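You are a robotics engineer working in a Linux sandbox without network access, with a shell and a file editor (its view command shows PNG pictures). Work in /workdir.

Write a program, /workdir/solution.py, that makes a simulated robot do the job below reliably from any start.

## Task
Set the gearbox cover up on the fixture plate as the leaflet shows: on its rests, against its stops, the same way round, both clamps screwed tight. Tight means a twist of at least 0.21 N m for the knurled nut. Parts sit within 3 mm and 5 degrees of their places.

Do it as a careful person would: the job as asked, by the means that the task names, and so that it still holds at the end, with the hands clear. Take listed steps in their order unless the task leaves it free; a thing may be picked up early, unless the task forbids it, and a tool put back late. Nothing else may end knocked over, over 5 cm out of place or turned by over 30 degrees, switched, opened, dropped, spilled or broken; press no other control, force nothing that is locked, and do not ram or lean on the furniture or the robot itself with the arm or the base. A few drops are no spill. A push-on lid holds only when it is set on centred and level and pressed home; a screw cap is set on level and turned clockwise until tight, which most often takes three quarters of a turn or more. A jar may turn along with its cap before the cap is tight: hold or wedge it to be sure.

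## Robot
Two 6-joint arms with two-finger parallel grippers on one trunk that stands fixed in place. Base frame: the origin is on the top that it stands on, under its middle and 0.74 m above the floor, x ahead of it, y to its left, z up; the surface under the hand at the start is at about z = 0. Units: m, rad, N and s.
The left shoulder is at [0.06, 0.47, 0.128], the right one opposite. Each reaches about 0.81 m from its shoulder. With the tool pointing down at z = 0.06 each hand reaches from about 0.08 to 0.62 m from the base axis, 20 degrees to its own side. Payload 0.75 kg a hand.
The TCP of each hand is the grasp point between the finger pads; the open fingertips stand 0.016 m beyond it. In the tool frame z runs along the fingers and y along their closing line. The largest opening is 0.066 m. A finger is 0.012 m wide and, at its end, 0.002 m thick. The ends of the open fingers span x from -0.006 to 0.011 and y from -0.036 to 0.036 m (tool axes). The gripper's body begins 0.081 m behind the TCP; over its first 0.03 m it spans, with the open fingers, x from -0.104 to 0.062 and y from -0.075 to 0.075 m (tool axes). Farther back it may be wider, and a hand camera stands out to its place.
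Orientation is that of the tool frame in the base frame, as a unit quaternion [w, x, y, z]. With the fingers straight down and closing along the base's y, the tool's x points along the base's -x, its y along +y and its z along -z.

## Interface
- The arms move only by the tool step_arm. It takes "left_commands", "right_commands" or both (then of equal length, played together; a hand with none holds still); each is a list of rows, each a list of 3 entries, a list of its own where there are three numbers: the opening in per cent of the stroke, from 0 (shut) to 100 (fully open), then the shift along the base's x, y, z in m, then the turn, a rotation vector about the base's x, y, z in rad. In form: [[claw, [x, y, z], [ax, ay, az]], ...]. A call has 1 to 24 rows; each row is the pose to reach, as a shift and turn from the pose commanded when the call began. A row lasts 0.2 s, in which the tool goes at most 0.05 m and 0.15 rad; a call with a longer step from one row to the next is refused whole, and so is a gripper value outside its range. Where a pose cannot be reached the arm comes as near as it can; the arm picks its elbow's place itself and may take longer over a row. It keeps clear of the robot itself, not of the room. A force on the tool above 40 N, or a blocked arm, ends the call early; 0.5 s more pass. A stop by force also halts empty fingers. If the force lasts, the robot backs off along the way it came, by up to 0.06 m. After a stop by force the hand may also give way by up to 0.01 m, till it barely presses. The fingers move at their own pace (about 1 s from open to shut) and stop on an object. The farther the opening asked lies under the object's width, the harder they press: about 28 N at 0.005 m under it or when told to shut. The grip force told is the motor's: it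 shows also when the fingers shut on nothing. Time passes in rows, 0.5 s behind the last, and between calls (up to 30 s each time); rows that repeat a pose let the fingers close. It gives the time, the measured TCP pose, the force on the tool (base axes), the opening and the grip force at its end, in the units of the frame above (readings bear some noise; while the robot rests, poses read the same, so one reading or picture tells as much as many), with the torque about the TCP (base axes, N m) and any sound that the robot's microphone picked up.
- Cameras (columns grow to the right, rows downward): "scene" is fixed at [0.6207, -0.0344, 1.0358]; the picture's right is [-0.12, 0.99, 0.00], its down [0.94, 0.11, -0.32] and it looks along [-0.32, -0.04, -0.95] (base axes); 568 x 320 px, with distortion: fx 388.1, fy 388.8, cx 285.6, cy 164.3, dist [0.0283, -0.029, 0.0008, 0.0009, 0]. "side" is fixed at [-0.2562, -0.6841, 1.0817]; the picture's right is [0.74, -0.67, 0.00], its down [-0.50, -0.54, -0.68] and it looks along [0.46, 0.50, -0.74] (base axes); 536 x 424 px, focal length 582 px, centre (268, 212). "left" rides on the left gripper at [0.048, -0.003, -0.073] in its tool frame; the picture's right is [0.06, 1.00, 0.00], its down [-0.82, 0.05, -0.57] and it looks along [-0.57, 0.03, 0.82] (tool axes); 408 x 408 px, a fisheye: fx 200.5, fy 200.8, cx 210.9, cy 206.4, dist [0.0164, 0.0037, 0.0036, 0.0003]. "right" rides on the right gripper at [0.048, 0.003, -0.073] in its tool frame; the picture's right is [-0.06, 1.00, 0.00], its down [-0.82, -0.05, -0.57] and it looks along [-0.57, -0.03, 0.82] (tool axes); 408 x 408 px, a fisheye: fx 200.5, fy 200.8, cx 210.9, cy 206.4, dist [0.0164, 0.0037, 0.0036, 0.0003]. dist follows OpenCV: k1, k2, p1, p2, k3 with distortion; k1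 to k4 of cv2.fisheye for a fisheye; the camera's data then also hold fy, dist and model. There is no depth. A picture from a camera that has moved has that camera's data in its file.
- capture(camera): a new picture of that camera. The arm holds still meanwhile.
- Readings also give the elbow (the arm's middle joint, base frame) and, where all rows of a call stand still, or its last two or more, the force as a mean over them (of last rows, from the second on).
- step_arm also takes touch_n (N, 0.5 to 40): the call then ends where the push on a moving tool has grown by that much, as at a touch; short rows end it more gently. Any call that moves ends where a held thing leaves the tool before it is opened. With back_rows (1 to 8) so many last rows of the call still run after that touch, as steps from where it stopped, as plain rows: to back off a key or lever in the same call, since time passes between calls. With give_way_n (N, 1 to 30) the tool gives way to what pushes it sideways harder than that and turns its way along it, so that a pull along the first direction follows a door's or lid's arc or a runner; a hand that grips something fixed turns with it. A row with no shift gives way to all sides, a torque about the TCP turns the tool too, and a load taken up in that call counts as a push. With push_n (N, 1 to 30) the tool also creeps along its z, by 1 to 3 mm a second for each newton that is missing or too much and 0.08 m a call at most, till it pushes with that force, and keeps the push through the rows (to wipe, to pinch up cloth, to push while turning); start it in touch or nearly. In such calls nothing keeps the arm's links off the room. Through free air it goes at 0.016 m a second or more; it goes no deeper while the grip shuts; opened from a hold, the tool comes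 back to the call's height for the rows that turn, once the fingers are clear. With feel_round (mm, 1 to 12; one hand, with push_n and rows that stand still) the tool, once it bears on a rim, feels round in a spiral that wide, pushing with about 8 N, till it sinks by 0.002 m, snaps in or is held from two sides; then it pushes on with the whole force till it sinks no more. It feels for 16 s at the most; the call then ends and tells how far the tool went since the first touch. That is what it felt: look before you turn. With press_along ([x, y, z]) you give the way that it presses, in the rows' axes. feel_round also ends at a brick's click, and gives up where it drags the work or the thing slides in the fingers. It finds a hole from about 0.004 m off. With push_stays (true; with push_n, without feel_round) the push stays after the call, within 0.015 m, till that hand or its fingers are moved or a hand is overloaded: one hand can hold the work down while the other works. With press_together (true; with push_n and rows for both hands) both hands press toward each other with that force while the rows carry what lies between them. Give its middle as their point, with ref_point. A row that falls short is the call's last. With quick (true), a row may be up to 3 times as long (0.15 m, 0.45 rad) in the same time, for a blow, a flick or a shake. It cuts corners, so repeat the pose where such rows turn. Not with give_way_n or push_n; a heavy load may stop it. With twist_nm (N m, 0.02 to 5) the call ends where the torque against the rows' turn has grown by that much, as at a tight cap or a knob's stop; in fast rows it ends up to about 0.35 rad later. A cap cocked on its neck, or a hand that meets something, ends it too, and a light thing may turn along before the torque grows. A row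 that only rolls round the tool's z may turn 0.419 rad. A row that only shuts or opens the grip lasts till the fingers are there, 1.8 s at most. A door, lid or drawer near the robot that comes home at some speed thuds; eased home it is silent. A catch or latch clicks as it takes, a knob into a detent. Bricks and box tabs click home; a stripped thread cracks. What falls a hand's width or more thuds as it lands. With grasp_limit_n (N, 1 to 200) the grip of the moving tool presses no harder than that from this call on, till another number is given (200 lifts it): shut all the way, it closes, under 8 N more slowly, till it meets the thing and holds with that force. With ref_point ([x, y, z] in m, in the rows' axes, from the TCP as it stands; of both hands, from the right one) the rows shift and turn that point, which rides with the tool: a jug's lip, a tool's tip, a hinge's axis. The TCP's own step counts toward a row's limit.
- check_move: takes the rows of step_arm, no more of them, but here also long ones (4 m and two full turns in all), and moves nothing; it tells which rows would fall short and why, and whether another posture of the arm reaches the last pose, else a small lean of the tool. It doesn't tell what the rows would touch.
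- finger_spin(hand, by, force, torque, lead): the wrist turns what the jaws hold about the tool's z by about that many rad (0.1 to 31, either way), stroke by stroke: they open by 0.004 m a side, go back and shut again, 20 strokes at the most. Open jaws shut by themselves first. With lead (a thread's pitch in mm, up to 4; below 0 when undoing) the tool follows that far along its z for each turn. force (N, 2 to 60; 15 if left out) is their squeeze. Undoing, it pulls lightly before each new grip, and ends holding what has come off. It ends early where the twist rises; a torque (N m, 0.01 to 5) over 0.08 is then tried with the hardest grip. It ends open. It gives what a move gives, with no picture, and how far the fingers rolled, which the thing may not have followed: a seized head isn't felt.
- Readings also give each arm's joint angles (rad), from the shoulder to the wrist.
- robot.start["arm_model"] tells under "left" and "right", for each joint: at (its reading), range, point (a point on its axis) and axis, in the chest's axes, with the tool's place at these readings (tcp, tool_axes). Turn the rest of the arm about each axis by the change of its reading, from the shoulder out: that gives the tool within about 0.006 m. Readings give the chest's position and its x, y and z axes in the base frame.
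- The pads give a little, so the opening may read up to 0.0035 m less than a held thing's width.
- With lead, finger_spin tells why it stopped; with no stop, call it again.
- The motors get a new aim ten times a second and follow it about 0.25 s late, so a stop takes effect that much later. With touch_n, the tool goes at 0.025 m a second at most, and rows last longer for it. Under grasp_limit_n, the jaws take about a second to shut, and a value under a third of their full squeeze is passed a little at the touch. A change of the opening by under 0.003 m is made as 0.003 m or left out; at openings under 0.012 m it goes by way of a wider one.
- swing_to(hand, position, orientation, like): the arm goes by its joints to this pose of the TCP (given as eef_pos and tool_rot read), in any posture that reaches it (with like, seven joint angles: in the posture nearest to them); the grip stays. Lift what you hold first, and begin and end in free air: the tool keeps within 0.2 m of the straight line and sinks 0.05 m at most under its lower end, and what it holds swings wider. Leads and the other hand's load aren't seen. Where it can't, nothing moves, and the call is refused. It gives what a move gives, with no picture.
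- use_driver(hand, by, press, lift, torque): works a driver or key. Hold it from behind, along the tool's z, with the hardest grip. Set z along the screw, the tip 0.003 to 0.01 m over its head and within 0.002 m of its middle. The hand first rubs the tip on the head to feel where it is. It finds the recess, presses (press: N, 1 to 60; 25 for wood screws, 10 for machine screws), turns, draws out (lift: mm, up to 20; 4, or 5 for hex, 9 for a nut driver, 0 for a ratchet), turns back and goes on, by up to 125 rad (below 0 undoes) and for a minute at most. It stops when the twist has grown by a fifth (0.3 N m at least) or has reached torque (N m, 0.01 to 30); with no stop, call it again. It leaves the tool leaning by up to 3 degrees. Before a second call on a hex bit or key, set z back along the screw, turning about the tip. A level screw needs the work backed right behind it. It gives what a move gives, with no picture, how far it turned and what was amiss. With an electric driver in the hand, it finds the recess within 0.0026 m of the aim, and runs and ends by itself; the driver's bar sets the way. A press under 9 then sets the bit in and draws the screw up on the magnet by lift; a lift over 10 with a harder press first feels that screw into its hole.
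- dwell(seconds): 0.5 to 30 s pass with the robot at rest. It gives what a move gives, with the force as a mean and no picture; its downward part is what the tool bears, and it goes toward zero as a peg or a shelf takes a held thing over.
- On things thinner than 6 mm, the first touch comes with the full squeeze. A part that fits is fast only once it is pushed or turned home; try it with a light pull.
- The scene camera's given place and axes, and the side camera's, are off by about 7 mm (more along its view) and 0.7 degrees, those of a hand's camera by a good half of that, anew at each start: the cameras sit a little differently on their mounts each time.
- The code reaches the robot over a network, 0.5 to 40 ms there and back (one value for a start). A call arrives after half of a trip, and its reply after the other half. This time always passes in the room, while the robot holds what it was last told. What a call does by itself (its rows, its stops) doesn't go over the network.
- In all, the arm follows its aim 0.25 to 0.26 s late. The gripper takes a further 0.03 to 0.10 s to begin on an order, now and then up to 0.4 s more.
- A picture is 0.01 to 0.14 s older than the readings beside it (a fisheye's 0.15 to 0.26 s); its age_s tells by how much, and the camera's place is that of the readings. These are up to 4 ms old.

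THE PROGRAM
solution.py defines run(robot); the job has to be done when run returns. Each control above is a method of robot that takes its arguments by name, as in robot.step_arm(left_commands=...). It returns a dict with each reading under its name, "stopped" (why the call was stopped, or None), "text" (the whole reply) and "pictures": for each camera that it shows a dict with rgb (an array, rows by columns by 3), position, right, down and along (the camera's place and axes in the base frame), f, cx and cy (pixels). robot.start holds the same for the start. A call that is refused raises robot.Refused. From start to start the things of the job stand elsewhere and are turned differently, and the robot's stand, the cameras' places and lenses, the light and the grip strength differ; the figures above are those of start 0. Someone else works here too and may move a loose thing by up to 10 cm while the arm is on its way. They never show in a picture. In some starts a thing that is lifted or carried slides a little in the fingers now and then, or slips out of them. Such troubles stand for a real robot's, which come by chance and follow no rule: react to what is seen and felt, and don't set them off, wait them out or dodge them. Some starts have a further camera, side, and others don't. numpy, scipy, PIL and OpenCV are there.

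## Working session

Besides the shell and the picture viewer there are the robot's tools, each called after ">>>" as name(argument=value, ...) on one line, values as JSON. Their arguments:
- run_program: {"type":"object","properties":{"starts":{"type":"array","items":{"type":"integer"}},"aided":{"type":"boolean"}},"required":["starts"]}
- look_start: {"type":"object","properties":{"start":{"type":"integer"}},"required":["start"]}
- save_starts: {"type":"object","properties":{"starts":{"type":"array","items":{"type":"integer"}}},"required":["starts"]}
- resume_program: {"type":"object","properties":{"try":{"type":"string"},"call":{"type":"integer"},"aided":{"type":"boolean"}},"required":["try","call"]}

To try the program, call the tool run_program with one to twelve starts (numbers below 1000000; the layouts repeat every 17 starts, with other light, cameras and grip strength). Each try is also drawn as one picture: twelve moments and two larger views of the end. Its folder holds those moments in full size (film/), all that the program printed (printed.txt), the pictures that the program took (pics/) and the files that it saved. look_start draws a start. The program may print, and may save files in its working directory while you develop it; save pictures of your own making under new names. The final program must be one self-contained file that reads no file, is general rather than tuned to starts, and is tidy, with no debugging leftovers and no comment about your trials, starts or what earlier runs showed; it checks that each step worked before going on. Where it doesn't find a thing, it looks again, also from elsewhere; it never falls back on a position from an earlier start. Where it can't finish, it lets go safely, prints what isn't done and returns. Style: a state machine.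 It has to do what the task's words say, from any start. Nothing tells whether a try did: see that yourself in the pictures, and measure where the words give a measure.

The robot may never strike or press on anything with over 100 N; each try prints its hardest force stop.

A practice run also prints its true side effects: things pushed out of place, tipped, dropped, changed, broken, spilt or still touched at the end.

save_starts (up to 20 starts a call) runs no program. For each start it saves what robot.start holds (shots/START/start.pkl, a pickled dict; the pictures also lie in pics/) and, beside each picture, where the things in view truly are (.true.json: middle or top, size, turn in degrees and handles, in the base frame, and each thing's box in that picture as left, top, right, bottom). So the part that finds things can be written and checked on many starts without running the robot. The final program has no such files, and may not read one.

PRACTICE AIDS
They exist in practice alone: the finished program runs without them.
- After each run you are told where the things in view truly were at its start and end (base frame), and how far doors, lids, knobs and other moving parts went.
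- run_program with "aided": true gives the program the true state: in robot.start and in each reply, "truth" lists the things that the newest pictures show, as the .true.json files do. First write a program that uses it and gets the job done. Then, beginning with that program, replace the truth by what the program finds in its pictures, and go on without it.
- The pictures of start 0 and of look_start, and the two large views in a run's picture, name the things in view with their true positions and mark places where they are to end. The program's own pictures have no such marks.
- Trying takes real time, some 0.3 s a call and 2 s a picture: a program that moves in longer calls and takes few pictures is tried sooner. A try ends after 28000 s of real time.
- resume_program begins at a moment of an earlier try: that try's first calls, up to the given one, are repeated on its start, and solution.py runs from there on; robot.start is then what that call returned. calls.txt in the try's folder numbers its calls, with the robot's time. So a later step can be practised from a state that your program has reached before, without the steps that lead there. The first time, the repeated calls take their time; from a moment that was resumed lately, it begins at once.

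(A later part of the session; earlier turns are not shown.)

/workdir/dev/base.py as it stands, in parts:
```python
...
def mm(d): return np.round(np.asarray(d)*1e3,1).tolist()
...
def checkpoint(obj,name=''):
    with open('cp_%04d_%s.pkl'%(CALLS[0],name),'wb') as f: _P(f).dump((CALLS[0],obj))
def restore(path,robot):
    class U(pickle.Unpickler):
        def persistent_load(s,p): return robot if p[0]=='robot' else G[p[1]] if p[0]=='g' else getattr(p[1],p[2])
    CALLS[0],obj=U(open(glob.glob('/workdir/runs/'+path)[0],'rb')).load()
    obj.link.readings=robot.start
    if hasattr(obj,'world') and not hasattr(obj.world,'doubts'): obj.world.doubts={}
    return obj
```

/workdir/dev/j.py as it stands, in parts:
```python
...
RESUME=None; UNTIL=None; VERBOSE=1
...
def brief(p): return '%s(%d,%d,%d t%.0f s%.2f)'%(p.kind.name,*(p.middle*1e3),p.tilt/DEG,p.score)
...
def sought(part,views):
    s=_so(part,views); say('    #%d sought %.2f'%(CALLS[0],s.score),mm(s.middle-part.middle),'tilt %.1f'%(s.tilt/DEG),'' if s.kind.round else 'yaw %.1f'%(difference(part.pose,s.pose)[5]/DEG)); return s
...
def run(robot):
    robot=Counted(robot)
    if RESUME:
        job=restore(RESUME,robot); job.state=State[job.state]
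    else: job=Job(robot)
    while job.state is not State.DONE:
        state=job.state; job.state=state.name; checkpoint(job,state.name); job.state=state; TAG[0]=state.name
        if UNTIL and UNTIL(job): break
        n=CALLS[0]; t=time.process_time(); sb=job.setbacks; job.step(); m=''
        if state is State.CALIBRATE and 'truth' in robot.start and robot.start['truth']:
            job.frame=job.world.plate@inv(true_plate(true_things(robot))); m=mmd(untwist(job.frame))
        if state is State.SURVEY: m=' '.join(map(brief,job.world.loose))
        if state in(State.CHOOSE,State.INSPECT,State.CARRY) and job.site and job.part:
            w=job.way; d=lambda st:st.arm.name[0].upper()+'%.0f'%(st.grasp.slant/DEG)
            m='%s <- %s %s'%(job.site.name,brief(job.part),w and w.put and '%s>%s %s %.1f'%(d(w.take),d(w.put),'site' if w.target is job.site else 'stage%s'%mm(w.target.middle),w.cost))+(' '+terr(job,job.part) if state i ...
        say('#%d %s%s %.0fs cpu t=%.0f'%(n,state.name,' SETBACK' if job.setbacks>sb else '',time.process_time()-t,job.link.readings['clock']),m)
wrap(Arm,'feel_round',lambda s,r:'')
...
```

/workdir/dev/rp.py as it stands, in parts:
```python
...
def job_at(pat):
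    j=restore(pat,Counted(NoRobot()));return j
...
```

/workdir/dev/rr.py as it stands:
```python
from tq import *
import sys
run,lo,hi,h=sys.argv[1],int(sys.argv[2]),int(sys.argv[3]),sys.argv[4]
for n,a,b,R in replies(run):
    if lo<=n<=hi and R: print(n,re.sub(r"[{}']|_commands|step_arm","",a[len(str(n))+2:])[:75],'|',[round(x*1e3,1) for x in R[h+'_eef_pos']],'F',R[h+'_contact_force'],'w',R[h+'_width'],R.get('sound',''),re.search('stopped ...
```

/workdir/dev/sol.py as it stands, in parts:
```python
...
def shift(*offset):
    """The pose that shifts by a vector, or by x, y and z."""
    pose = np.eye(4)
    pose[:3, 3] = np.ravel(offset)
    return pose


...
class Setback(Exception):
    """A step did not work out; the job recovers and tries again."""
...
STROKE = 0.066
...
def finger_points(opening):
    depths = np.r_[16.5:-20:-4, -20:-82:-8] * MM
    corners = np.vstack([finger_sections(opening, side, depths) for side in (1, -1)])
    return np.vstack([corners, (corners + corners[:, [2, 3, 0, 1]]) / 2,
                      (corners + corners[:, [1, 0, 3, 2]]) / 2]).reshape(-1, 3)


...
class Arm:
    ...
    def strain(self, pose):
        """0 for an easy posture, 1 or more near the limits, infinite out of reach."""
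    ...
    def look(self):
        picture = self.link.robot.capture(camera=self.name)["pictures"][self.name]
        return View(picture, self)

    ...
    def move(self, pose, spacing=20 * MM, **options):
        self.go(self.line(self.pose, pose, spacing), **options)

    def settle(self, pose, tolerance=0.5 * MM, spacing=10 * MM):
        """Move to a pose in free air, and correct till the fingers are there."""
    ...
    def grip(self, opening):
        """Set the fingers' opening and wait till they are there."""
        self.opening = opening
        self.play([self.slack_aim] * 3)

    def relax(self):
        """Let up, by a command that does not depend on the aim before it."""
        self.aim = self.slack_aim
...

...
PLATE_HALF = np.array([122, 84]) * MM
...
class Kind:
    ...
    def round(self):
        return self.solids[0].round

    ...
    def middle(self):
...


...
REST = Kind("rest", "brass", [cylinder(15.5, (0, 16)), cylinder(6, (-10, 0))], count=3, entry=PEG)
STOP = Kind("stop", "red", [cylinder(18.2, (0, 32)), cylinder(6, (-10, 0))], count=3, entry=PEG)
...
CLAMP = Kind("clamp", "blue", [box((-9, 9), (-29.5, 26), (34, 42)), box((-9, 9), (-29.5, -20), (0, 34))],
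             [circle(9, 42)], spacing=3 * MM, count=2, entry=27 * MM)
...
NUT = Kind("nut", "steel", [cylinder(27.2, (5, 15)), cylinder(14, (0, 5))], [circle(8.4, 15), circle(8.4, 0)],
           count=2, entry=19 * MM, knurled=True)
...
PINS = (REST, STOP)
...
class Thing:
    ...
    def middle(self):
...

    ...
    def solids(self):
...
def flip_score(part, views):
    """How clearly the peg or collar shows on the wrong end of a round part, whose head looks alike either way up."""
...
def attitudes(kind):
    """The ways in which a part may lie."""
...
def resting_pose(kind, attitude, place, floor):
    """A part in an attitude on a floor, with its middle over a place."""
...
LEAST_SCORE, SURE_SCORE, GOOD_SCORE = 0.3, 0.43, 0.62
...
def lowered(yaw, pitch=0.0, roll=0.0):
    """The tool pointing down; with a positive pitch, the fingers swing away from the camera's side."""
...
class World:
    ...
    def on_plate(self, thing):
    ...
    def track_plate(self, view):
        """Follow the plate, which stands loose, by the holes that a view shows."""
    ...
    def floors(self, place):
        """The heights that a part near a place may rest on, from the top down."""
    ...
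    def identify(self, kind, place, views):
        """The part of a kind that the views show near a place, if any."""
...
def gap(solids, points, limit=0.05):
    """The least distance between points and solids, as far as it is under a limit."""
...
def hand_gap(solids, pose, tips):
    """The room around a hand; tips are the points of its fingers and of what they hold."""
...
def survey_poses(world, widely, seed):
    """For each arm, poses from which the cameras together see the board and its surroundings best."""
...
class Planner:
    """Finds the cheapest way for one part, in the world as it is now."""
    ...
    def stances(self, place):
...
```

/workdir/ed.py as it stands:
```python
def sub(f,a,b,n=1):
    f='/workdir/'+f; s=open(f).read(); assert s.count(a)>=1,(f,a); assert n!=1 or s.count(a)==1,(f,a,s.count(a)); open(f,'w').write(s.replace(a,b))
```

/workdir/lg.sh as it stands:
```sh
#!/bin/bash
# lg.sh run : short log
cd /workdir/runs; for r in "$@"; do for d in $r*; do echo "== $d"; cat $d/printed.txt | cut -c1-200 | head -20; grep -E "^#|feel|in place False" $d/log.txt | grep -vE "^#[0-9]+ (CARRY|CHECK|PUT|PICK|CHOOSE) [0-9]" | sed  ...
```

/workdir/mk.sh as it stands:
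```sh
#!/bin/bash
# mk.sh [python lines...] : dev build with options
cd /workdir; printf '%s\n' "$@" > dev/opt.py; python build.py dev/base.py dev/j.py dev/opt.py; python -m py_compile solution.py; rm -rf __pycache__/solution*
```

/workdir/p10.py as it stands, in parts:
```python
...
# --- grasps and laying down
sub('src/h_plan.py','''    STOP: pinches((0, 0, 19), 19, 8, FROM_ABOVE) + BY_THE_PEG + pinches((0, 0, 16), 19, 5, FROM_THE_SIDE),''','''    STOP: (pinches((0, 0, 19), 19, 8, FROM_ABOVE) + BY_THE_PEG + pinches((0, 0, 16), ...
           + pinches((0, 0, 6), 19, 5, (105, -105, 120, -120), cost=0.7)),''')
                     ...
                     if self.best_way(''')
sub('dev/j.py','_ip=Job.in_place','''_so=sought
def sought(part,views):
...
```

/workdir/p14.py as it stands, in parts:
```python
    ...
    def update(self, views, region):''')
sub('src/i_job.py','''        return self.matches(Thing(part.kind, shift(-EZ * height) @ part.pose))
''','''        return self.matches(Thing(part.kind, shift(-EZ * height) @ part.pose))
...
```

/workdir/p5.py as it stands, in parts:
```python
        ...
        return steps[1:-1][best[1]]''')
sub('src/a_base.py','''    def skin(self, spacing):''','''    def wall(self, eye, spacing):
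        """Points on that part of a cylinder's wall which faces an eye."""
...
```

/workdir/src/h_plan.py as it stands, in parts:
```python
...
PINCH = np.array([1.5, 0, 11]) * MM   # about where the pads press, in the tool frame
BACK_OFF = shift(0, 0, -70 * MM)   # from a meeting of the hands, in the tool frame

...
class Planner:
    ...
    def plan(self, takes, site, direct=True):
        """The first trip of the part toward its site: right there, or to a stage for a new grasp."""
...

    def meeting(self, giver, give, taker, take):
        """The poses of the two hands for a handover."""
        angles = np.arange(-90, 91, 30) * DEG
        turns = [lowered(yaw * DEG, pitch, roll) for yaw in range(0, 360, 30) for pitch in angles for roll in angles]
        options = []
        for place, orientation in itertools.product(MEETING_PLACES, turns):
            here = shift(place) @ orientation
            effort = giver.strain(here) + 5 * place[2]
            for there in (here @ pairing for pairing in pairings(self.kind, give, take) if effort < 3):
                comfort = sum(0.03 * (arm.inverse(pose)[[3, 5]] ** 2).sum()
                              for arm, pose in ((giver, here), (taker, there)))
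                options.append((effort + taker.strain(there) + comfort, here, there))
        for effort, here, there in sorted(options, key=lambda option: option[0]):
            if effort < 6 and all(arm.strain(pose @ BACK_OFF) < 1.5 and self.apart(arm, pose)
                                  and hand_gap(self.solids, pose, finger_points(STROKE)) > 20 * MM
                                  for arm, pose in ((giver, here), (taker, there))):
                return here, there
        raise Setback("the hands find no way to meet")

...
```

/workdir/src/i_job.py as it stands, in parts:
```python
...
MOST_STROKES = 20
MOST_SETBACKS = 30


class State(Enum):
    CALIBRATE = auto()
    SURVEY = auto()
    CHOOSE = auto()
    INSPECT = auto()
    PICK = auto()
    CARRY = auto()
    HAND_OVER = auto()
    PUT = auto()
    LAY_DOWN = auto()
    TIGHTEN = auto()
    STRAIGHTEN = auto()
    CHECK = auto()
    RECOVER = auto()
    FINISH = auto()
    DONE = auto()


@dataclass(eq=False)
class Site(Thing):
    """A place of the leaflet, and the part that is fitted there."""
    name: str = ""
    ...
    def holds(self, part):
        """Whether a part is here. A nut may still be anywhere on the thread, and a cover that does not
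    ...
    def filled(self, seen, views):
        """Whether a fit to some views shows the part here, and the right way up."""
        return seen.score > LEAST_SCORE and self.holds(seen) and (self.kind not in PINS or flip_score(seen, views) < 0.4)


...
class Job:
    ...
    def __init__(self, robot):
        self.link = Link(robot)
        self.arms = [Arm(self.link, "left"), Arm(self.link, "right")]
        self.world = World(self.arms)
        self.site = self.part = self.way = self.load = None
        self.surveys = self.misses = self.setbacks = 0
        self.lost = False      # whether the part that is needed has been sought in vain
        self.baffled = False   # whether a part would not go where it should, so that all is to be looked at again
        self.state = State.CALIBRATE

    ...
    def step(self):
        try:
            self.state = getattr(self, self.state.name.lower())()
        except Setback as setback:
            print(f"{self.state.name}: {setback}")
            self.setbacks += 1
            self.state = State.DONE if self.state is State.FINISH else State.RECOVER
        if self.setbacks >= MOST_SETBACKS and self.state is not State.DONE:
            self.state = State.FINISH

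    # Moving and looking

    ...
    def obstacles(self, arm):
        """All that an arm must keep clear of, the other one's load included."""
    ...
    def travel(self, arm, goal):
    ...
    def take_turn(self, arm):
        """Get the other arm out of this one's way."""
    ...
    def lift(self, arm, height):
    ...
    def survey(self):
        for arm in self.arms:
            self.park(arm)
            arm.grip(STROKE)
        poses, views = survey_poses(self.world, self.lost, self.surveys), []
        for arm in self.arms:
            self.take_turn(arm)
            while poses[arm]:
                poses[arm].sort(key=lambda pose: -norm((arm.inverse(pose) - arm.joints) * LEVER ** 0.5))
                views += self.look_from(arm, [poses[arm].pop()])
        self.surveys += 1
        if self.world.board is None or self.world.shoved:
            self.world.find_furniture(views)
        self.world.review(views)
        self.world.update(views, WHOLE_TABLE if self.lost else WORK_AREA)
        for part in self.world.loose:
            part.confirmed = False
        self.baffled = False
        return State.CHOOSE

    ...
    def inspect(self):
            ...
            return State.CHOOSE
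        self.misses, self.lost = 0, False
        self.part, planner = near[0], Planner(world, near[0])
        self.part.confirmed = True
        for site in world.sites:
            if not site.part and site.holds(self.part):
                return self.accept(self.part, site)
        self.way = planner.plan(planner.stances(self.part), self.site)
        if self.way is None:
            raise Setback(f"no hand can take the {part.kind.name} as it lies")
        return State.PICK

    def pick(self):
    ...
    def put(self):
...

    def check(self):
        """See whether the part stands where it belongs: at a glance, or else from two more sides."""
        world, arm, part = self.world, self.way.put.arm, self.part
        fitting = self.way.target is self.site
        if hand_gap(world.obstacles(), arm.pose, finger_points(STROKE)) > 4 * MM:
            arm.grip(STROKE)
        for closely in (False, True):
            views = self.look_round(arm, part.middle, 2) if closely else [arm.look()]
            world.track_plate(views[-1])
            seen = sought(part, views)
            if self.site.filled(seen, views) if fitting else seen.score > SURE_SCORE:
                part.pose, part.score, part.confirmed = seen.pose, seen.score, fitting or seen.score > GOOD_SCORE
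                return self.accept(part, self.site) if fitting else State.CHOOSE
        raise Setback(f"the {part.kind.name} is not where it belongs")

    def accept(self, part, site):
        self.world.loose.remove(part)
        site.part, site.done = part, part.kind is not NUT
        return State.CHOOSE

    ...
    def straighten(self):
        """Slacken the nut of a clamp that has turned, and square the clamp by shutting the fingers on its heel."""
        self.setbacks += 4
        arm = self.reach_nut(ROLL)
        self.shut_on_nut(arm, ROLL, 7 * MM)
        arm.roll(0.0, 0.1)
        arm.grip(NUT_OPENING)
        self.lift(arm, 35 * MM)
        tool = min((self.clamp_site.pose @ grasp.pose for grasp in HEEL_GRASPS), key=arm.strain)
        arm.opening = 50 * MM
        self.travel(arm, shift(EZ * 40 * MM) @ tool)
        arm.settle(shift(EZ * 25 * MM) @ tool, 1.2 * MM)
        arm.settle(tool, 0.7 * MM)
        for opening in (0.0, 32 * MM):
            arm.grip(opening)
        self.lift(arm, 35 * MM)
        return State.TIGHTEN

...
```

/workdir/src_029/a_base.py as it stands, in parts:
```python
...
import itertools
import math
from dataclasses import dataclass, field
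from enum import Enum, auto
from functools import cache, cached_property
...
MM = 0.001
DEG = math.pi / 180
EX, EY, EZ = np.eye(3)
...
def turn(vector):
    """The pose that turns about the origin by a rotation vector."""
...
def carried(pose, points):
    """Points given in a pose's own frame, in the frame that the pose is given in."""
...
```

```bash
cd /workdir && python - <<'E'
from ed import sub
s=open('src/i_job.py').read()
a=s.index('    def check(self):'); b=s.index('    def accept(self')
s=s[:a]+'''    def check(self):
        """See at a glance whether the part stands where it belongs. In doubt, look closely."""
        world, arm, part = self.world, self.way.put.arm, self.part
        fitting = self.way.target is self.site
        if hand_gap(world.obstacles(), arm.pose, finger_points(STROKE)) > 4 * MM:
            arm.grip(STROKE)
        views = [arm.look()]
        world.track_plate(views[0])
        seen = sought(part, views)
        if seen.score < GOOD_SCORE or (fitting and not self.site.filled(seen, views)):
            return State.INSPECT
        part.pose, part.score, part.confirmed = seen.pose, seen.score, True
        return self.accept(part, self.site) if fitting else State.CHOOSE

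'''+s[b:]
open('src/i_job.py','w').write(s)
sub('src/i_job.py',"        return seen.score > LEAST_SCORE and self.holds(seen) and (self.kind not in PINS or flip_score(seen, views) < 0.4)",
"        return seen.score > LEAST_SCORE and self.holds(seen) and not (self.kind.round and flip_score(seen, views) > 0.4)")
sub('src/i_job.py',"MOST_SETBACKS = 30\n","")
sub('src/i_job.py','''    DONE = auto()

''','''    DONE = auto()


MOST_VISITS = dict.fromkeys(State, 90) | {State.RECOVER: 30, State.STRAIGHTEN: 5}   # before the job is given up

''')
sub('src/i_job.py',"        self.surveys = self.misses = self.setbacks = 0\n","        self.visits, self.misses = Counter(), 0\n")
sub('src/i_job.py','''            self.setbacks += 1
            self.state = State.DONE if self.state is State.FINISH else State.RECOVER
        if self.setbacks >= MOST_SETBACKS and self.state is not State.DONE:
            self.state = State.FINISH
''','''            self.state = State.DONE if self.state is State.FINISH else State.RECOVER
        self.visits[self.state] += 1
        if self.visits[self.state] > MOST_VISITS[self.state]:
            self.state = State.FINISH
''')
sub('src/i_job.py',"survey_poses(self.world, self.lost, self.surveys), []","survey_poses(self.world, self.lost, self.visits[State.SURVEY]), []")
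sub('src/i_job.py',"        self.surveys += 1\n","")
sub('src/i_job.py',"        self.setbacks += 1\n","")
sub('src/i_job.py',"        self.setbacks += 4\n","")
sub('src/a_base.py',"import math\n","import math\nfrom collections import Counter\n")
sub('dev/j.py',"job=restore(RESUME,robot); job.state=State[job.state]","job=restore(RESUME,robot); job.state=State[job.state]; job.visits=Counter({State[k]:v for k,v in getattr(job,'visits',{}).items()}); job.baffled=getattr(job,'baffled',False)")
sub('dev/j.py',"state=job.state; job.state=state.name; checkpoint(job,state.name); job.state=state;","state,visits=job.state,job.visits; job.state=state.name; job.visits={k.name:v for k,v in visits.items()}; job.setbacks=visits[State.RECOVER]; checkpoint(job,state.name); job.state,job.visits=state,visits;")
sub('dev/j.py',"' SETBACK' if job.setbacks>sb else ''","' SETBACK' if job.state is State.RECOVER else ''")
E
grep -n "setbacks\|surveys" src/*.py; python build.py - && cd dev && cat > t83.py <<'E'
# graspability of dropped parts
from ds import *
import sys
rng=np.random.default_rng(0)
def trial(cp,kind,n,onplate):
    j=job_at(cp); w=j.world; site=w.next_site; assert site.kind is kind,site.name
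    w.loose=[p for p in w.loose if p is not j.part]; bad=[]; k=0; lay=0
    tilts={NUT:(0,180,90,53),REST:(90,180,90),STOP:(90,90,180)}.get(kind)
    while k<n:
        place=carried(w.plate,np.r_[rng.uniform(-1,1,2)*PLATE_HALF,0]) if onplate else carried(w.board.pose,np.r_[rng.uniform(-1,1,2)*[.19,.38],0])
        A=attitudes(kind); att=turn(EZ*rng.uniform(0,6.3))@(turn(EY*rng.choice(tilts)*DEG) if tilts else A[rng.integers(len(A))])
        p=Thing(kind,resting_pose(kind,att,place,w.floors(place)[0]))
        if w.on_plate(p)!=onplate or gap(w.obstacles(),carried(p.pose,kind.skin))<-.3*MM or p.middle[2]>.06 and kind.round: continue
        if kind is CLAMP and att[2,2]>.99: continue
        k+=1; P=Planner(w,p); S=P.stances(p)
        if not S: bad.append(p)
    print(kind.name,'plate' if onplate else 'off','no grasp %d/%d'%(len(bad),n),' '.join('(%d,%d,%d t%d)'%(*(p.middle*1e3),p.tilt/DEG+.5) for p in bad[:9]),flush=True)
    return j,bad
if __name__=='__main__':
  for cp,kind in (('029_start51/cp_0574_INSPECT.pkl',NUT),('029_start53/cp_0362_INSPECT.pkl',STOP),('029_start53/cp_0248_INSPECT.pkl',REST),('029_start53/cp_0480_INSPECT.pkl',CLAMP)):
    for on in (True,False): trial(cp,kind,40,on)
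E
time python t83.py
```

```text
nut plate no grasp 7/40 (392,-77,47 t53) (291,-66,44 t0) (380,3,47 t53) (301,-105,47 t53) (402,-150,47 t53) (290,-109,47 t53) (423,10,47 t90)
nut off no grasp 2/40 (344,274,13 t53) (496,-65,25 t90)
stop plate no grasp 2/40 (341,-7,43 t90) (318,5,43 t90)
stop off no grasp 0/40 
rest plate no grasp 0/40 
rest off no grasp 1/40 (417,-16,19 t90)
clamp plate no grasp 6/40 (293,-36,76 t90) (248,-166,43 t90) (317,-180,43 t90) (334,-176,38 t180) (268,-139,76 t90) (229,-31,85 t90)
clamp off no grasp 2/40 (188,287,9 t90) (398,-386,40 t37)
real	1m59.202s
user	1m59.079s
sys	0m0.083s
```

```bash
cd /workdir && python - <<'E'
from ed import sub
sub('src/h_plan.py','''    def meeting(self, giver''','''    def drag(self):
        """An arm, the pose of its shut fingers on top of the part, and a slide to where the part has more room."""
        skin, tips = carried(self.part.pose, self.kind.skin), finger_points(0.0)
        top = np.r_[self.part.middle[:2], carried(self.part.pose, self.kind.solids[0].skin(3 * MM))[:, 2].max()]
        while self.kind.round and gap(self.part.solids, top[None]) < 0:
            top += MM * EZ
        walls = [solid for solid in self.solids if solid.skin(1.0)[:, 2].max() > skin[:, 2].min() + 4 * MM]
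        steps, least = np.linspace(0, 1, 8)[:, None], min(MM, gap(walls, skin) - MM)
        slides = [turn(EZ * angle * DEG)[:3, 0] * length * MM for angle in range(0, 360, 15) for length in (15, 35)]
        slides = [slide for slide in slides if all(gap(walls, skin + part) > least for part in steps * slide)]
        tools = [(arm, shift(top) @ lowered(yaw * DEG, pitch * DEG, roll * DEG) @ shift(-TIP))
                 for arm in self.world.arms for yaw in range(0, 360, 30) for pitch, roll in ((0, 0), (0, 20), (0, -20))]
        tools = sorted(((arm, tool) for arm, tool in tools if arm.strain(tool) < 1),
                       key=lambda entry: -hand_gap(self.solids, entry[1], tips))
        for slide in sorted(slides, key=lambda slide: -gap(walls, skin + slide)):
            for arm, tool in tools:
                if all(hand_gap(self.solids, shift(part) @ tool, tips) > 1.5 * MM for part in steps * slide):
                    return arm, tool, slide
        raise Setback(f"no hand gets at the {self.kind.name} as it lies")

    def meeting(self, giver''')
sub('src/h_plan.py',"BACK_OFF = shift","TIP = np.array([2, 0, 16.5]) * MM   # of the shut fingers\nBACK_OFF = shift")
sub('src/i_job.py','''        if self.way is None:
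            raise Setback(f"no hand can take the {part.kind.name} as it lies")
        return State.PICK
''','''        return State.PICK if self.way else State.NUDGE

    def nudge(self):
        """Press the fingertips lightly on a part that no hand can take as it lies, and drag it clear."""
        arm, tool, slide = Planner(self.world, self.part).drag()
        self.take_turn(arm)
        arm.grip(0.0)
        self.travel(arm, shift(EZ * 30 * MM) @ tool)
        arm.settle(shift(EZ * 6 * MM) @ tool, MM)
        for offset in (0 * slide, slide):
            arm.move(shift(offset - 3 * MM * EZ) @ tool, 3 * MM, learn=False)
        arm.relax()
        self.lift(arm, 40 * MM)
        self.part.pose, self.part.confirmed = shift(slide) @ self.part.pose, False
        return State.INSPECT
''')
sub('src/i_job.py',"    PICK = auto()\n","    NUDGE = auto()\n    PICK = auto()\n")
sub('src/i_job.py',"{State.RECOVER: 30, State.STRAIGHTEN: 5}","{State.RECOVER: 30, State.NUDGE: 12, State.STRAIGHTEN: 5}")
E
python build.py - && cd dev && cat > t84.py <<'E'
from t83 import *
for cp,kind,on in (('029_start51/cp_0574_INSPECT.pkl',NUT,True),('029_start51/cp_0574_INSPECT.pkl',NUT,False),('029_start53/cp_0362_INSPECT.pkl',STOP,True),('029_start53/cp_0480_INSPECT.pkl',CLAMP,True)):
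    j,bad=trial(cp,kind,40,on)
    for p in bad:
        q=p; out=[]
        for k in range(3):
            t=time.time()
            try: arm,tool,s=Planner(j.world,q).drag()
            except Setback: out.append('stuck'); break
            q=Thing(kind,shift(s)@q.pose); ok=bool(Planner(j.world,q).stances(q)); out.append('%s %s %.1fs'%(mm(s[:2]),ok,time.time()-t))
            if ok: break
        print('  ',brief(p),*out)
j=job_at('029_start51/cp_0788_INSPECT.pkl'); p=j.world.identify(NUT,j.part.middle,views('029_start51',788,795)); j.world.loose=[p]; P=Planner(j.world,p); print(brief(p),[(s.arm.name,round(s.grasp.slant/DEG),s.grasp.width,round(s.cost,1)) for s in P.stances(p)]); a,t,s=P.drag(); print(a.name,mm(t[:3,3]),t[:3,2],mm(s))
j=job_at('029_start55/cp_0837_INSPECT.pkl'); p=j.world.identify(NUT,j.part.middle,views('029_start55',837,845)); j.world.loose=[p]; P=Planner(j.world,p); print(brief(p),[(s.arm.name,round(s.grasp.slant/DEG),s.grasp.width,round(s.cost,1)) for s in P.stances(p)]); w=P.plan(P.stances(p),j.site); print(w.take.arm.name,w.take.grasp.slant/DEG,w.take.grasp.width,w.put.arm.name,w.put.grasp.slant/DEG,w.cost,w.target is j.site)
E
time python t84.py
```

```text
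nut plate no grasp 7/40 (392,-77,47 t53) (291,-66,44 t0) (380,3,47 t53) (301,-105,47 t53) (402,-150,47 t53) (290,-109,47 t53) (423,10,47 t90)
   nut(392,-77,47 t53 s0.00) [33.8, -9.1] True 0.5s
   nut(291,-66,44 t0 s0.00) [-24.7, -24.7] True 1.9s
   nut(380,3,47 t53 s0.00) [30.3, 17.5] True 0.3s
   nut(301,-105,47 t53 s0.00) [-30.3, 17.5] True 0.7s
   nut(402,-150,47 t53 s0.00) [33.8, -9.1] True 0.4s
   nut(290,-109,47 t53 s0.00) [-30.3, 17.5] True 0.6s
   nut(423,10,47 t90 s0.00) [15.0, 0.0] False 0.3s [15.0, 0.0] False 0.3s [15.0, 0.0] False 0.3s
nut off no grasp 2/40 (344,274,13 t53) (496,-65,25 t90)
   nut(344,274,13 t53 s0.00) [0.0, 35.0] True 0.4s
   nut(496,-65,25 t90 s0.00) [-7.5, -13.0] True 0.4s
stop plate no grasp 2/40 (341,-7,43 t90) (318,5,43 t90)
   stop(341,-7,43 t90 s0.00) [30.3, 17.5] True 0.7s
   stop(318,5,43 t90 s0.00) [0.0, 35.0] True 0.8s
clamp plate no grasp 6/40 (363,-33,43 t90) (341,-26,53 t37) (243,-4,43 t90) (240,-124,43 t90) (373,-73,43 t90) (237,-126,43 t90)
   clamp(363,-33,43 t90 s0.00) [17.5, 30.3] True 0.4s
   clamp(341,-26,53 t37 s0.00) [24.7, 24.7] True 0.4s
   clamp(243,-4,43 t90 s0.00) [-9.1, 33.8] True 0.5s
   clamp(240,-124,43 t90 s0.00) [-35.0, 0.0] True 0.4s
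   clamp(373,-73,43 t90 s0.00) [33.8, -9.1] False 0.3s [15.0, 0.0] True 0.3s
   clamp(237,-126,43 t90 s0.00) [-33.8, 9.1] True 0.4s
nut(301,-63,38 t180 s0.70) []
right [296.9, -67.4, 64.4] [ 0.17  0.3  -0.94] [-24.7, -24.7, 0.0]
nut(291,-197,16 t180 s0.75) [('right', 180, 0.028, np.float64(0.3)), ('right', 150, 0.028, np.float64(2.2)), ('right', 150, 0.028, np.float64(3.4)), ('right', 180, 0.014, np.float64(2.0)), ('right', 165, 0.014, np.float64(2.1)), ('right', 165, 0.014, np.float64(2.2))]
right 179.99988540334746 0.028 left 0.00011459665254114654 4.79890157094275 False
real	1m53.973s
user	1m53.936s
sys	0m0.136s
```

```bash
cd /workdir && python - <<'E'
from ed import sub
s=open('src/h_plan.py').read()
a=s.index('    def drag(self):'); b=s.index('    def meeting(self')
s=s[:a]+'''    def drag(self):
        """An arm, the pose of its shut fingers on top of the part, and a slide to where the part has more room."""
        part, tips, shares = self.part, finger_points(0.0), np.linspace(0, 1, 8)[:, None]
        skin, top = carried(part.pose, self.kind.skin), part.middle
        while gap(part.solids, top[None]) < 0:
            top += 0.5 * MM * EZ
        walls = [solid for solid in self.solids if solid.skin(1.0)[:, 2].max() > skin[:, 2].min() + 4 * MM]
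        slides = [turn(EZ * angle * DEG)[:3, 0] * length * MM for angle in range(0, 360, 15) for length in (15, 35)]
        least = min(MM, gap(walls, skin) - MM)
        slides = [slide for slide in slides if all(gap(walls, skin + step) > least for step in shares * slide)]
        slides.sort(key=lambda slide: (not self.stances(Thing(self.kind, shift(slide) @ part.pose)),
                                       -gap(walls, skin + slide)))
        tools = [shift(top) @ lowered(yaw * DEG, 0, roll * DEG) @ shift(-TIP)
                 for roll in (0, 20, -20) for yaw in range(0, 360, 30)]
        for slide, tool, arm in itertools.product(slides, tools, self.world.arms):
            if arm.strain(tool) < 1 and all(hand_gap(self.solids, shift(step) @ tool, tips) > 2 * MM
                                            for step in shares * slide):
                return arm, tool, slide
        raise Setback(f"no hand gets at the {self.kind.name} as it lies")

'''+s[b:]
open('src/h_plan.py','w').write(s)
E
python build.py - && cd dev && time python t84.py | head -12; cd ..; ls runs/029_start51/cp_07* runs/029_start55/cp_08*; ./mk.sh "UNTIL=lambda j:j.setbacks>=9" "RESUME={51:'029_start51/cp_0788_INSPECT.pkl',55:'029_start55/cp_0837_INSPECT.pkl'}[int(os.getcwd().split('start')[-1].split('_')[0])]"
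```

```text
nut plate no grasp 7/40 (392,-77,47 t53) (291,-66,44 t0) (380,3,47 t53) (301,-105,47 t53) (402,-150,47 t53) (290,-109,47 t53) (423,10,47 t90)
   nut(392,-77,47 t53 s0.00) [33.8, -9.1] True 7.3s
   nut(291,-66,44 t0 s0.00) [-24.7, -24.7] True 93.2s
   nut(380,3,47 t53 s0.00) [30.3, 17.5] True 4.7s
   nut(301,-105,47 t53 s0.00) [-30.3, 17.5] True 8.6s
   nut(402,-150,47 t53 s0.00) [33.8, -9.1] True 6.4s
   nut(290,-109,47 t53 s0.00) [-30.3, 17.5] True 6.6s
   nut(423,10,47 t90 s0.00) [17.5, 30.3] True 6.4s
nut off no grasp 2/40 (344,274,13 t53) (496,-65,25 t90)
   nut(344,274,13 t53 s0.00) [0.0, 35.0] True 3.6s
   nut(496,-65,25 t90 s0.00) [-7.5, -13.0] True 3.0s
stop plate no grasp 2/40 (341,-7,43 t90) (318,5,43 t90)
runs/029_start51/cp_0734_CHOOSE.pkl
runs/029_start51/cp_0734_INSPECT.pkl
runs/029_start51/cp_0740_RECOVER.pkl
runs/029_start51/cp_0745_SURVEY.pkl
runs/029_start51/cp_0788_CHOOSE.pkl
runs/029_start51/cp_0788_INSPECT.pkl
runs/029_start51/cp_0795_RECOVER.pkl
runs/029_start55/cp_0837_CHOOSE.pkl
runs/029_start55/cp_0837_INSPECT.pkl
runs/029_start55/cp_0845_RECOVER.pkl
runs/029_start55/cp_0847_SURVEY.pkl
runs/029_start55/cp_0890_CHOOSE.pkl
runs/029_start55/cp_0890_INSPECT.pklTraceback (most recent call last):
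  File "/workdir/dev/t84.py", line 3, in <module>
    j,bad=trial(cp,kind,40,on)
          ~~~~~^^^^^^^^^^^^^^^
  File "/workdir/dev/t83.py", line 17, in trial
    print(kind.name,'plate' if onplate else 'off','no grasp %d/%d'%(len(bad),n),' '.join('(%d,%d,%d t%d)'%(*(p.middle*1e3),p.tilt/DEG+.5) for p in bad[:9]),flush=True)
    ~~~~~^^^^^^^^^^^^^^^^^^^^^^^^^^^^^^^^^^^^^^^^^^^^^^^^^^^^^^^^^^^^^^^^^^^^^^^^^^^^^^^^^^^^^^^^^^^^^^^^^^^^^^^^^^^^^^^^^^^^^^^^^^^^^^^^^^^^^^^^^^^^^^^^^^^^^^^^^^^^^^
BrokenPipeError: [Errno 32] Broken pipe
Exception ignored on flushing sys.stdout:
BrokenPipeError: [Errno 32] Broken pipe

real	4m7.007s
user	4m6.996s
sys	0m0.065s
```

```bash
cd /workdir && python - <<'E'
from ed import sub
sub('src/h_plan.py','''        for slide, tool, arm in itertools.product(slides, tools, self.world.arms):
            if arm.strain(tool) < 1 and all(hand_gap(self.solids, shift(step) @ tool, tips) > 2 * MM
                                            for step in shares * slide):
                return arm, tool, slide
''','''        hands = [(arm, tool) for tool in tools for arm in self.world.arms
                 if arm.strain(tool) < 1 and hand_gap(self.solids, tool, tips) > 2 * MM]
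        for slide, (arm, tool) in itertools.product(slides, hands):
            if all(hand_gap(self.solids, shift(step) @ tool, tips) > 2 * MM for step in shares * slide):
                return arm, tool, slide
''')
E
./mk.sh "UNTIL=lambda j:j.setbacks>=9" "RESUME={51:'029_start51/cp_0788_INSPECT.pkl',55:'029_start55/cp_0837_INSPECT.pkl'}[int(os.getcwd().split('start')[-1].split('_')[0])]"; ls -d runs/*_* | grep -v 'start[0-9]*$' | tail -3
```

```text
(no output)
```

>>> resume_program(try="029_start51", call=788, aided=true)

```text
start 51: the program ran to its end; ended at 2483 s after 284 calls; force stops 0; side effects: none; picture: runs/030_start51/film.png
truly, at the start (base frame, m): fixture plate middle [0.342, -0.09, 0.054], turned -90.0 degrees; rest button middle [0.327, 0.085, 0.026], turned -90.0 degrees; rest button middle [0.422, 0.331, 0.008], turned 5.0 degrees; rest button middle [0.376, 0.24, 0.025], turned -126.0 degrees; stop post middle [0.473, -0.146, 0.033], turned 104.0 degrees; stop post middle [0.415, 0.164, 0.033], turned -68.0 degrees; stop post middle [0.564, 0.188, 0.009], turned 89.0 degrees; cast gearbox cover middle [0.472, 0.14, 0.025], turned 93.0 degrees; heel clamp middle [0.43, -0.28, 0.041], turned -90.0 degrees; heel clamp middle [0.43, -0.36, 0.041], turned -90.0 degrees; knurled nut middle [0.501, -0.34, 0.02], turned 93.0 degrees; knurled nut middle [0.359, -0.454, 0.013], turned 177.0 degrees; red banana plug middle [0.252, 0.295, 0.006], turned -90.0 degrees; measuring fixture kit board middle [0.372, -0.09, 0.012], turned -90.0 degrees; red test lead middle [0.406, 0.316, 0.003]; red banana plug middle [0.252, 0.335, 0.006], turned -90.0 degrees
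truly, at the end (base frame, m): fixture plate middle [0.342, -0.09, 0.054], turned -90.0 degrees; rest button middle [0.329, -0.04, 0.037], turned -14.0 degrees; rest button middle [0.329, -0.14, 0.037], turned 164.0 degrees; stop post middle [0.354, -0.014, 0.046], turned 135.0 degrees; stop post middle [0.38, -0.04, 0.045], turned -53.0 degrees; stop post middle [0.38, -0.14, 0.045], turned -45.0 degrees; cast gearbox cover middle [0.343, -0.088, 0.063], turned -90.0 degrees; heel clamp middle [0.303, -0.14, 0.055], turned -90.0 degrees; heel clamp middle [0.303, -0.039, 0.055], turned -91.0 degrees; knurled nut middle [0.304, -0.04, 0.083], turned 44.0 degrees; knurled nut middle [0.304, -0.14, 0.083], turned 40.0 degrees; yellow banana plug middle [0.252, 0.38, 0.006], turned -90.0 degrees; red banana plug middle [0.26, 0.335, 0.006], turned -89.0 degrees; yellow banana plug middle [0.252, 0.42, 0.006], turned -90.0 degrees; red banana plug middle [0.252, 0.295, 0.006], turned -90.0 degrees; black banana plug middle [0.252, -0.475, 0.006], turned -90.0 degrees
```

>>> resume_program(try="029_start55", call=837, aided=true)

```text
start 55: the program ran to its end; ended at 2052 s after 152 calls; force stops 0; side effects: none; picture: runs/031_start55/film.png
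truly, at the start (base frame, m): fixture plate middle [0.394, -0.042, 0.054], turned -73.0 degrees; rest button middle [0.35, 0.239, 0.025], turned -103.0 degrees; rest button middle [0.433, 0.292, 0.025], turned -87.0 degrees; rest button middle [0.308, 0.217, 0.02], turned -159.0 degrees; stop post middle [0.362, 0.138, 0.033], turned -84.0 degrees; stop post middle [0.47, 0.309, 0.033], turned -139.0 degrees; stop post middle [0.525, 0.246, 0.033], turned -96.0 degrees; cast gearbox cover middle [0.472, 0.19, 0.025], turned 93.0 degrees; heel clamp middle [0.43, -0.23, 0.041], turned -90.0 degrees; heel clamp middle [0.43, -0.31, 0.041], turned -90.0 degrees; knurled nut middle [0.322, -0.23, 0.02], turned -90.0 degrees; knurled nut middle [0.351, -0.317, 0.02], turned 147.0 degrees; measuring fixture kit board middle [0.372, -0.04, 0.012], turned -90.0 degrees; clamp holder middle [0.432, -0.27, 0.036], turned -90.0 degrees; red banana plug middle [0.252, 0.345, 0.006], turned -90.0 degrees; red test lead middle [0.406, 0.365, 0.003]
truly, at the end (base frame, m): fixture plate middle [0.394, -0.042, 0.054], turned -73.0 degrees; rest button middle [0.368, 0.002, 0.037], turned -29.0 degrees; rest button middle [0.397, -0.094, 0.037], turned 47.0 degrees; rest button middle [0.406, -0.039, 0.037], turned -86.0 degrees; stop post middle [0.445, -0.079, 0.045], turned -17.0 degrees; stop post middle [0.416, 0.017, 0.045], turned 163.0 degrees; stop post middle [0.384, 0.035, 0.046], turned -88.0 degrees; cast gearbox cover middle [0.394, -0.039, 0.063], turned -73.0 degrees; heel clamp middle [0.371, -0.102, 0.055], turned -73.0 degrees; heel clamp middle [0.342, -0.005, 0.055], turned -73.0 degrees; knurled nut middle [0.373, -0.101, 0.083], turned 135.0 degrees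; knurled nut middle [0.344, -0.005, 0.083], turned 141.0 degrees; red banana plug middle [0.252, 0.345, 0.006], turned -90.0 degrees; black banana plug middle [0.252, -0.425, 0.006], turned -90.0 degrees; black banana plug middle [0.252, -0.465, 0.006], turned -90.0 degrees; yellow banana plug middle [0.252, 0.47, 0.006], turned -90.0 degrees
```

```bash
cd /workdir && grep -v "settle\|grip \|plate\|roll\|draw_up" runs/030_start51/log.txt | cut -c1-170 | head -60; W=150 ./lg.sh 031_start55
```

```text
#788 INSPECT 7s cpu t=1746 nut at B7 <- nut(301,-63,38 t178 s0.70) None err[-0.0, -0.3, -0.9] t178/180
#795 NUDGE 53s cpu t=1794 
#803 INSPECT 4s cpu t=1808 nut at B7 <- nut(276,-88,38 t178 s0.70) None err[-24.7, -25.0, -0.9] t178/180
#810 CHOOSE 4s cpu t=1808 nut at B7 <- nut(301,-63,38 t180 s0.69) None
#810 INSPECT 6s cpu t=1829 nut at B7 <- nut(301,-63,38 t179 s0.67) None err[-0.3, -0.0, -0.8] t179/180
#817 NUDGE 86s cpu t=1877 
#825 INSPECT 3s cpu t=1890 nut at B7 <- nut(276,-87,38 t179 s0.67) None err[-25.0, -23.8, -0.8] t179/180
#832 CHOOSE 3s cpu t=1890 nut at B7 <- nut(301,-63,38 t180 s0.74) None
#832 INSPECT 5s cpu t=1910 nut at B7 <- nut(301,-63,38 t178 s0.68) None err[-0.2, 0.2, -0.5] t178/180
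#839 NUDGE 42s cpu t=1957 
#847 INSPECT 3s cpu t=1970 nut at B7 <- nut(276,-88,38 t178 s0.68) None err[-24.9, -24.6, -0.5] t178/180
#854 CHOOSE 3s cpu t=1970 nut at B7 <- nut(301,-63,38 t180 s0.68) None
#854 INSPECT 5s cpu t=1990 nut at B7 <- nut(300,-63,37 t178 s0.68) None err[-0.6, 0.2, -1.6] t178/180
#861 NUDGE 85s cpu t=2038 
#870 INSPECT 4s cpu t=2053 nut at B7 <- nut(276,-88,37 t178 s0.68) None err[-23.4, -23.5, -1.6] t178/180
#877 CHOOSE 4s cpu t=2053 nut at B7 <- nut(299,-65,38 t180 s0.69) None
#877 INSPECT 7s cpu t=2079 nut at B7 <- nut(299,-65,38 t177 s0.72) None err[-0.3, -0.2, -1.2] t177/180
#885 NUDGE 98s cpu t=2122 
#892 INSPECT 6s cpu t=2136 nut at B7 <- nut(274,-90,38 t177 s0.72) None err[-23.0, -23.0, -1.2] t177/180
#899 CHOOSE 22s cpu t=2136 nut at B7 <- nut(297,-66,38 t180 s0.68) R165>L0 stage[232.7, 30.4, 22.0] 13.1
#899 INSPECT 23s cpu t=2177 nut at B7 <- nut(297,-66,37 t178 s0.75) R165>L0 stage[232.7, 30.4, 22.0] 12.5 err[0.3, 0.3, -1.7] t178/180
    #920 in hand [4.3, -0.1, 24.1] change [-0.4, -0.1, 0.1, 0.0, 0.0, 0.0] err[0.6, 0.3, -1.7] t178/180
#906 PICK 0s cpu t=2218 
#921 CARRY 15s cpu t=2218 nut at B7 <- nut(297,-66,37 t178 s0.75) R165>L0 stage[232.7, 30.4, 22.0] 4.5
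    #926 in hand [4.2, -0.2, 24.1] change [-0.1, -0.0, -0.0, 0.0, -0.0, -0.0] err[-1.5, 0.9, -0.1] t91/91
    #938 in hand [0.6, 0.0, 11.5] change [0.0, 0.0, 0.0, 0.0, 0.0, 0.0] err[-1.1, 0.5, 0.0] t91/91
#921 HAND_OVER 1s cpu t=2267 
#941 CARRY 2s cpu t=2267 nut at B7 <- nut(297,-66,37 t178 s0.75) L0>L0 stage[232.7, -9.6, 22.0] 2.0
    #945 in hand [1.9, 0.1, 11.5] change [1.3, 0.1, -0.0, -0.0, -0.0, 0.0] err[0.0, 0.2, 0.7] t0/0
    #948+1 lower aim -5 at [-0.4, -0.8, 1.1, 0.1, 0.0, 0.0] F [2.2, -3.1, 15.1]
#941 PUT 0s cpu t=2287 
    #954 sought 0.80 [0.2, -0.8, 0.1] tilt 0.1 
#952 CHECK 0s cpu t=2288 
#954 CHOOSE 2s cpu t=2288 nut at B7 <- nut(232,-10,22 t0 s0.80) R0>R0 site 0.0
    #969 in hand [-2.3, 0.3, 11.6] change [-1.8, 0.3, -0.0, 0.0, -0.0, 0.0] err[0.1, 0.2, -0.4] t0/0
#954 PICK 0s cpu t=2315 
#970 CARRY 0s cpu t=2315 nut at B7 <- nut(232,-10,22 t0 s0.80) R0>R0 site 0.0
    #973 in hand [-2.3, 0.3, 11.5] change [-0.0, -0.0, -0.1, -0.0, -0.0, -0.0] err[-0.7, -0.0, 0.3] t0/0
    #975+1 lower aim 6 at [0.1, -0.0, 7.5, 0.2, 0.0, 0.2] F [-1.0, 0.6, 12.0]
    #976+1 lower aim 2 at [0.0, 0.6, 6.2, 0.4, 0.0, 0.2] F [2.1, 1.3, 15.7]
    #978 in hand [-2.3, 0.3, 11.3] change [-0.0, -0.0, -0.2, -0.0, -0.0, -0.0] err[-0.4, 0.6, -1.0] t0/0
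#970 PUT 2s cpu t=2330 
    #983 sought 0.78 [-0.1, 0.1, 0.2] tilt 0.0 
#981 CHECK 0s cpu t=2331 
#983 CHOOSE 0s cpu t=2331 nut at B7 <- nut(304,-140,93 t0 s0.78) R0>R0 site 0.0
    #1071 in place True 0.67 [0.2, -0.2, -0.4] tilt 0.5 
    #1071 in place True 0.52 [0.2, -0.3, 0.1] tilt 0.1 yaw -0.1
#983 TIGHTEN 1s cpu t=2479 
#1071 CHOOSE 0s cpu t=2479 
#1071 FINISH 0s cpu t=2484 
== 031_start55
#837 INSPECT t=1781 nut at B7 <- nut(291,-197,15 t178 s0.74) R180>L0 stage[226.6, 4.4, 22.0] 5.4 err[-0.7, 1.2, -1.7] t178/180
#856 HAND_OVER t=1856 
#920 TIGHTEN t=2046 
#988 FINISH t=2052 
```

```bash
cd /workdir/dev && python rr.py 030_start51 795 803 right | cut -c1-170; python rr.py 030_start51 885 892 right | cut -c1-170
```

```text
796  right: 3 rows claw 0 to [-0.4, 1.5, 10.8, 1.1, -0.7, 0.1] | [320.2, -53.6, 113.7] F [-1.5, -2.8, -3.3] w 0.0  
797  right: 21 rows claw 0 to [-14.3, -8.5, 16.8, 10.6, 22.7, -140.7] | [307.4, -60.2, 127.7] F [7.2, 11.3, 0.7] w 0.0  
798  right: 11 rows claw 0 to [-3.8, -6.2, -53.4, 4.8, 18.6, -54.9] | [301.8, -68.2, 93.9] F [0.0, 1.2, 3.7] w 0.0  
799  right: 4 rows claw 0 to [-0.8, 1.4, -24.5, -0.1, 0.0, 0.2] | [303.0, -67.3, 70.3] F [0.7, 1.3, 3.5] w 0.0  
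800  right: 5 rows claw 0 to [-0.3, 0.0, -9.7, 0.0, 0.0, -0.0] | [303.5, -66.3, 63.0] F [1.6, 0.5, 11.3] w 0.0  
801  right: 14 rows claw 0 to [-23.3, -22.8, 18.7, 2.0, -1.4, 0.0] | [278.3, -91.4, 63.0] F [7.1, 8.6, -2.0] w 0.0  
802 swing_to hand: right, position: [0.2807309371249927, -0.08769335972222171,  | [278.2, -91.5, 63.1] F [-2.5, -4.2, -2.5] w 0.0  
803  right: 8 rows claw 0 to [-0.8, 0.7, 51.1, 1.1, -0.8, 0.0] | [278.5, -90.4, 105.6] F [1.2, 0.5, -6.4] w 0.0  
886  right: 3 rows claw 0 to [1.0, 0.3, 10.1, 1.1, -0.6, 0.1] | [276.9, -70.7, 115.6] F [0.9, 2.6, -1.4] w 0.0  
887  right: 8 rows claw 0 to [22.8, 0.0, -37.3, 19.0, 4.5, -19.4] | [298.9, -69.3, 94.4] F [0.1, 1.0, 4.6] w 0.0  
888  right: 4 rows claw 0 to [0.9, -0.0, -25.0, 0.1, 0.0, -0.1] | [300.2, -68.4, 69.1] F [0.7, 0.6, 3.5] w 0.0  
889  right: 5 rows claw 0 to [-0.0, -0.6, -9.2, 0.1, 0.1, -0.1] | [301.0, -67.3, 63.0] F [0.4, 0.1, 10.2] w 0.0  
890  right: 14 rows claw 0 to [-25.4, -21.8, 16.8, 1.8, -1.2, 0.2] | [275.9, -92.9, 60.7] F [7.6, 8.7, -1.9] w 0.0  
891 swing_to hand: right, position: [0.27818372760834154, -0.08911871845919789, | [275.8, -92.9, 60.8] F [-2.2, -3.9, -0.6] w 0.0  
892  right: 8 rows claw 0 to [-0.7, 1.0, 50.4, 1.0, -0.7, -0.0] | [275.0, -92.1, 103.1] F [1.0, 0.1, -5.7] w 0.0  
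```

```bash
cd /workdir && python - <<'E'
from ed import sub
sub('src/i_job.py',"arm.move(shift(offset - 3 * MM * EZ) @ tool, 3 * MM, learn=False)","arm.move(shift(offset - 10 * MM * EZ) @ tool, 3 * MM, learn=False)")
E
./mk.sh "UNTIL=lambda j:j.visits[State.NUDGE]>2 or j.visits[State.PICK]" "RESUME='029_start51/cp_0788_INSPECT.pkl'"
```

```text
(no output)
```

>>> resume_program(try="029_start51", call=788, aided=true)

```text
start 51: the program ran to its end; ended at 1921 s after 53 calls; force stops 0; side effects: none; picture: runs/032_start51/film.png
truly, at the start (base frame, m): fixture plate middle [0.342, -0.09, 0.054], turned -90.0 degrees; rest button middle [0.327, 0.085, 0.026], turned -90.0 degrees; rest button middle [0.422, 0.331, 0.008], turned 5.0 degrees; rest button middle [0.376, 0.24, 0.025], turned -126.0 degrees; stop post middle [0.473, -0.146, 0.033], turned 104.0 degrees; stop post middle [0.415, 0.164, 0.033], turned -68.0 degrees; stop post middle [0.564, 0.188, 0.009], turned 89.0 degrees; cast gearbox cover middle [0.472, 0.14, 0.025], turned 93.0 degrees; heel clamp middle [0.43, -0.28, 0.041], turned -90.0 degrees; heel clamp middle [0.43, -0.36, 0.041], turned -90.0 degrees; knurled nut middle [0.501, -0.34, 0.02], turned 93.0 degrees; knurled nut middle [0.359, -0.454, 0.013], turned 177.0 degrees; red banana plug middle [0.252, 0.295, 0.006], turned -90.0 degrees; measuring fixture kit board middle [0.372, -0.09, 0.012], turned -90.0 degrees; red test lead middle [0.406, 0.316, 0.003]; red banana plug middle [0.252, 0.335, 0.006], turned -90.0 degrees
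truly, at the end (base frame, m): fixture plate middle [0.342, -0.09, 0.054], turned -90.0 degrees; rest button middle [0.33, -0.04, 0.037], turned -14.0 degrees; stop post middle [0.355, -0.014, 0.045], turned 135.0 degrees; stop post middle [0.381, -0.04, 0.046], turned -53.0 degrees; stop post middle [0.38, -0.14, 0.045], turned -44.0 degrees; cast gearbox cover middle [0.343, -0.088, 0.063], turned -91.0 degrees; heel clamp middle [0.303, -0.14, 0.055], turned -90.0 degrees; heel clamp middle [0.303, -0.039, 0.055], turned -91.0 degrees; knurled nut middle [0.305, -0.04, 0.083], turned 44.0 degrees; knurled nut middle [0.298, -0.067, 0.042], turned -108.0 degrees; measuring fixture kit board middle [0.372, -0.09, 0.012], turned -90.0 degrees; yellow banana plug middle [0.252, 0.38, 0.006], turned -90.0 degrees; red banana plug middle [0.26, 0.335, 0.006], turned -89.0 degrees; yellow banana plug middle [0.252, 0.42, 0.006], turned -90.0 degrees; red banana plug middle [0.252, 0.295, 0.006], turned -90.0 degrees; yellow test lead middle [0.406, 0.4, 0.003]
```

```bash
cd /workdir && W=150 ./lg.sh 032_start51; grep NUDGE runs/032_start51/log.txt; cd dev;  python rr.py 032_start51 798 803 right | cut -c1-170
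```

```text
== 032_start51
#788 INSPECT t=1746 nut at B7 <- nut(301,-63,38 t178 s0.73) None err[0.2, -0.2, -0.9] t178/180
#795 NUDGE t=1795 
#803 INSPECT t=1808 nut at B7 <- nut(276,-87,38 t178 s0.73) None err[-23.5, -22.9, -0.9] t178/180
#810 INSPECT t=1834 nut at B7 <- nut(300,-64,38 t180 s0.52) None err[-0.3, 0.6, -1.1] t180/180
#818 NUDGE t=1880 
#826 INSPECT t=1893 nut at B7 <- nut(275,-89,38 t180 s0.52) None err[-23.0, -22.2, -1.1] t180/180
#833 INSPECT t=1921 nut at B7 <- nut(298,-66,38 t177 s0.72) R165>L0 stage[232.7, 30.4, 22.0] 12.1 err[-0.2, 0.6, -1.3] t177/180
#795 NUDGE 96s cpu t=1795 
#818 NUDGE 94s cpu t=1880 
798  right: 11 rows claw 0 to [-3.8, -5.8, -56.2, 4.7, 18.5, -54.6] | [302.7, -68.0, 94.6] F [0.9, 1.9, 4.0] w 0.0  
799  right: 4 rows claw 0 to [-1.6, 1.5, -25.0, -0.1, 0.1, 0.3] | [302.5, -66.9, 69.8] F [1.2, 0.6, 4.1] w 0.0  
800  right: 7 rows claw 0 to [1.2, -0.9, -16.5, 0.0, 0.1, -0.0] | [303.6, -64.3, 63.0] F [0.1, -2.7, 19.0] w 0.0  
801  right: 15 rows claw 0 to [-23.3, -22.7, 18.7, 1.7, -1.8, 0.3] | [279.5, -91.6, 56.7] F [5.6, 8.4, -3.1] w 0.0  
802 swing_to hand: right, position: [0.28184871454818045, -0.0880983967814541,  | [279.3, -91.9, 56.8] F [-1.0, 0.3, -3.0] w 0.0  
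803  right: 8 rows claw 0 to [-0.4, 0.2, 50.8, 1.1, -0.8, -0.1] | [279.7, -91.8, 98.4] F [1.0, 1.0, -6.0] w 0.0  
```

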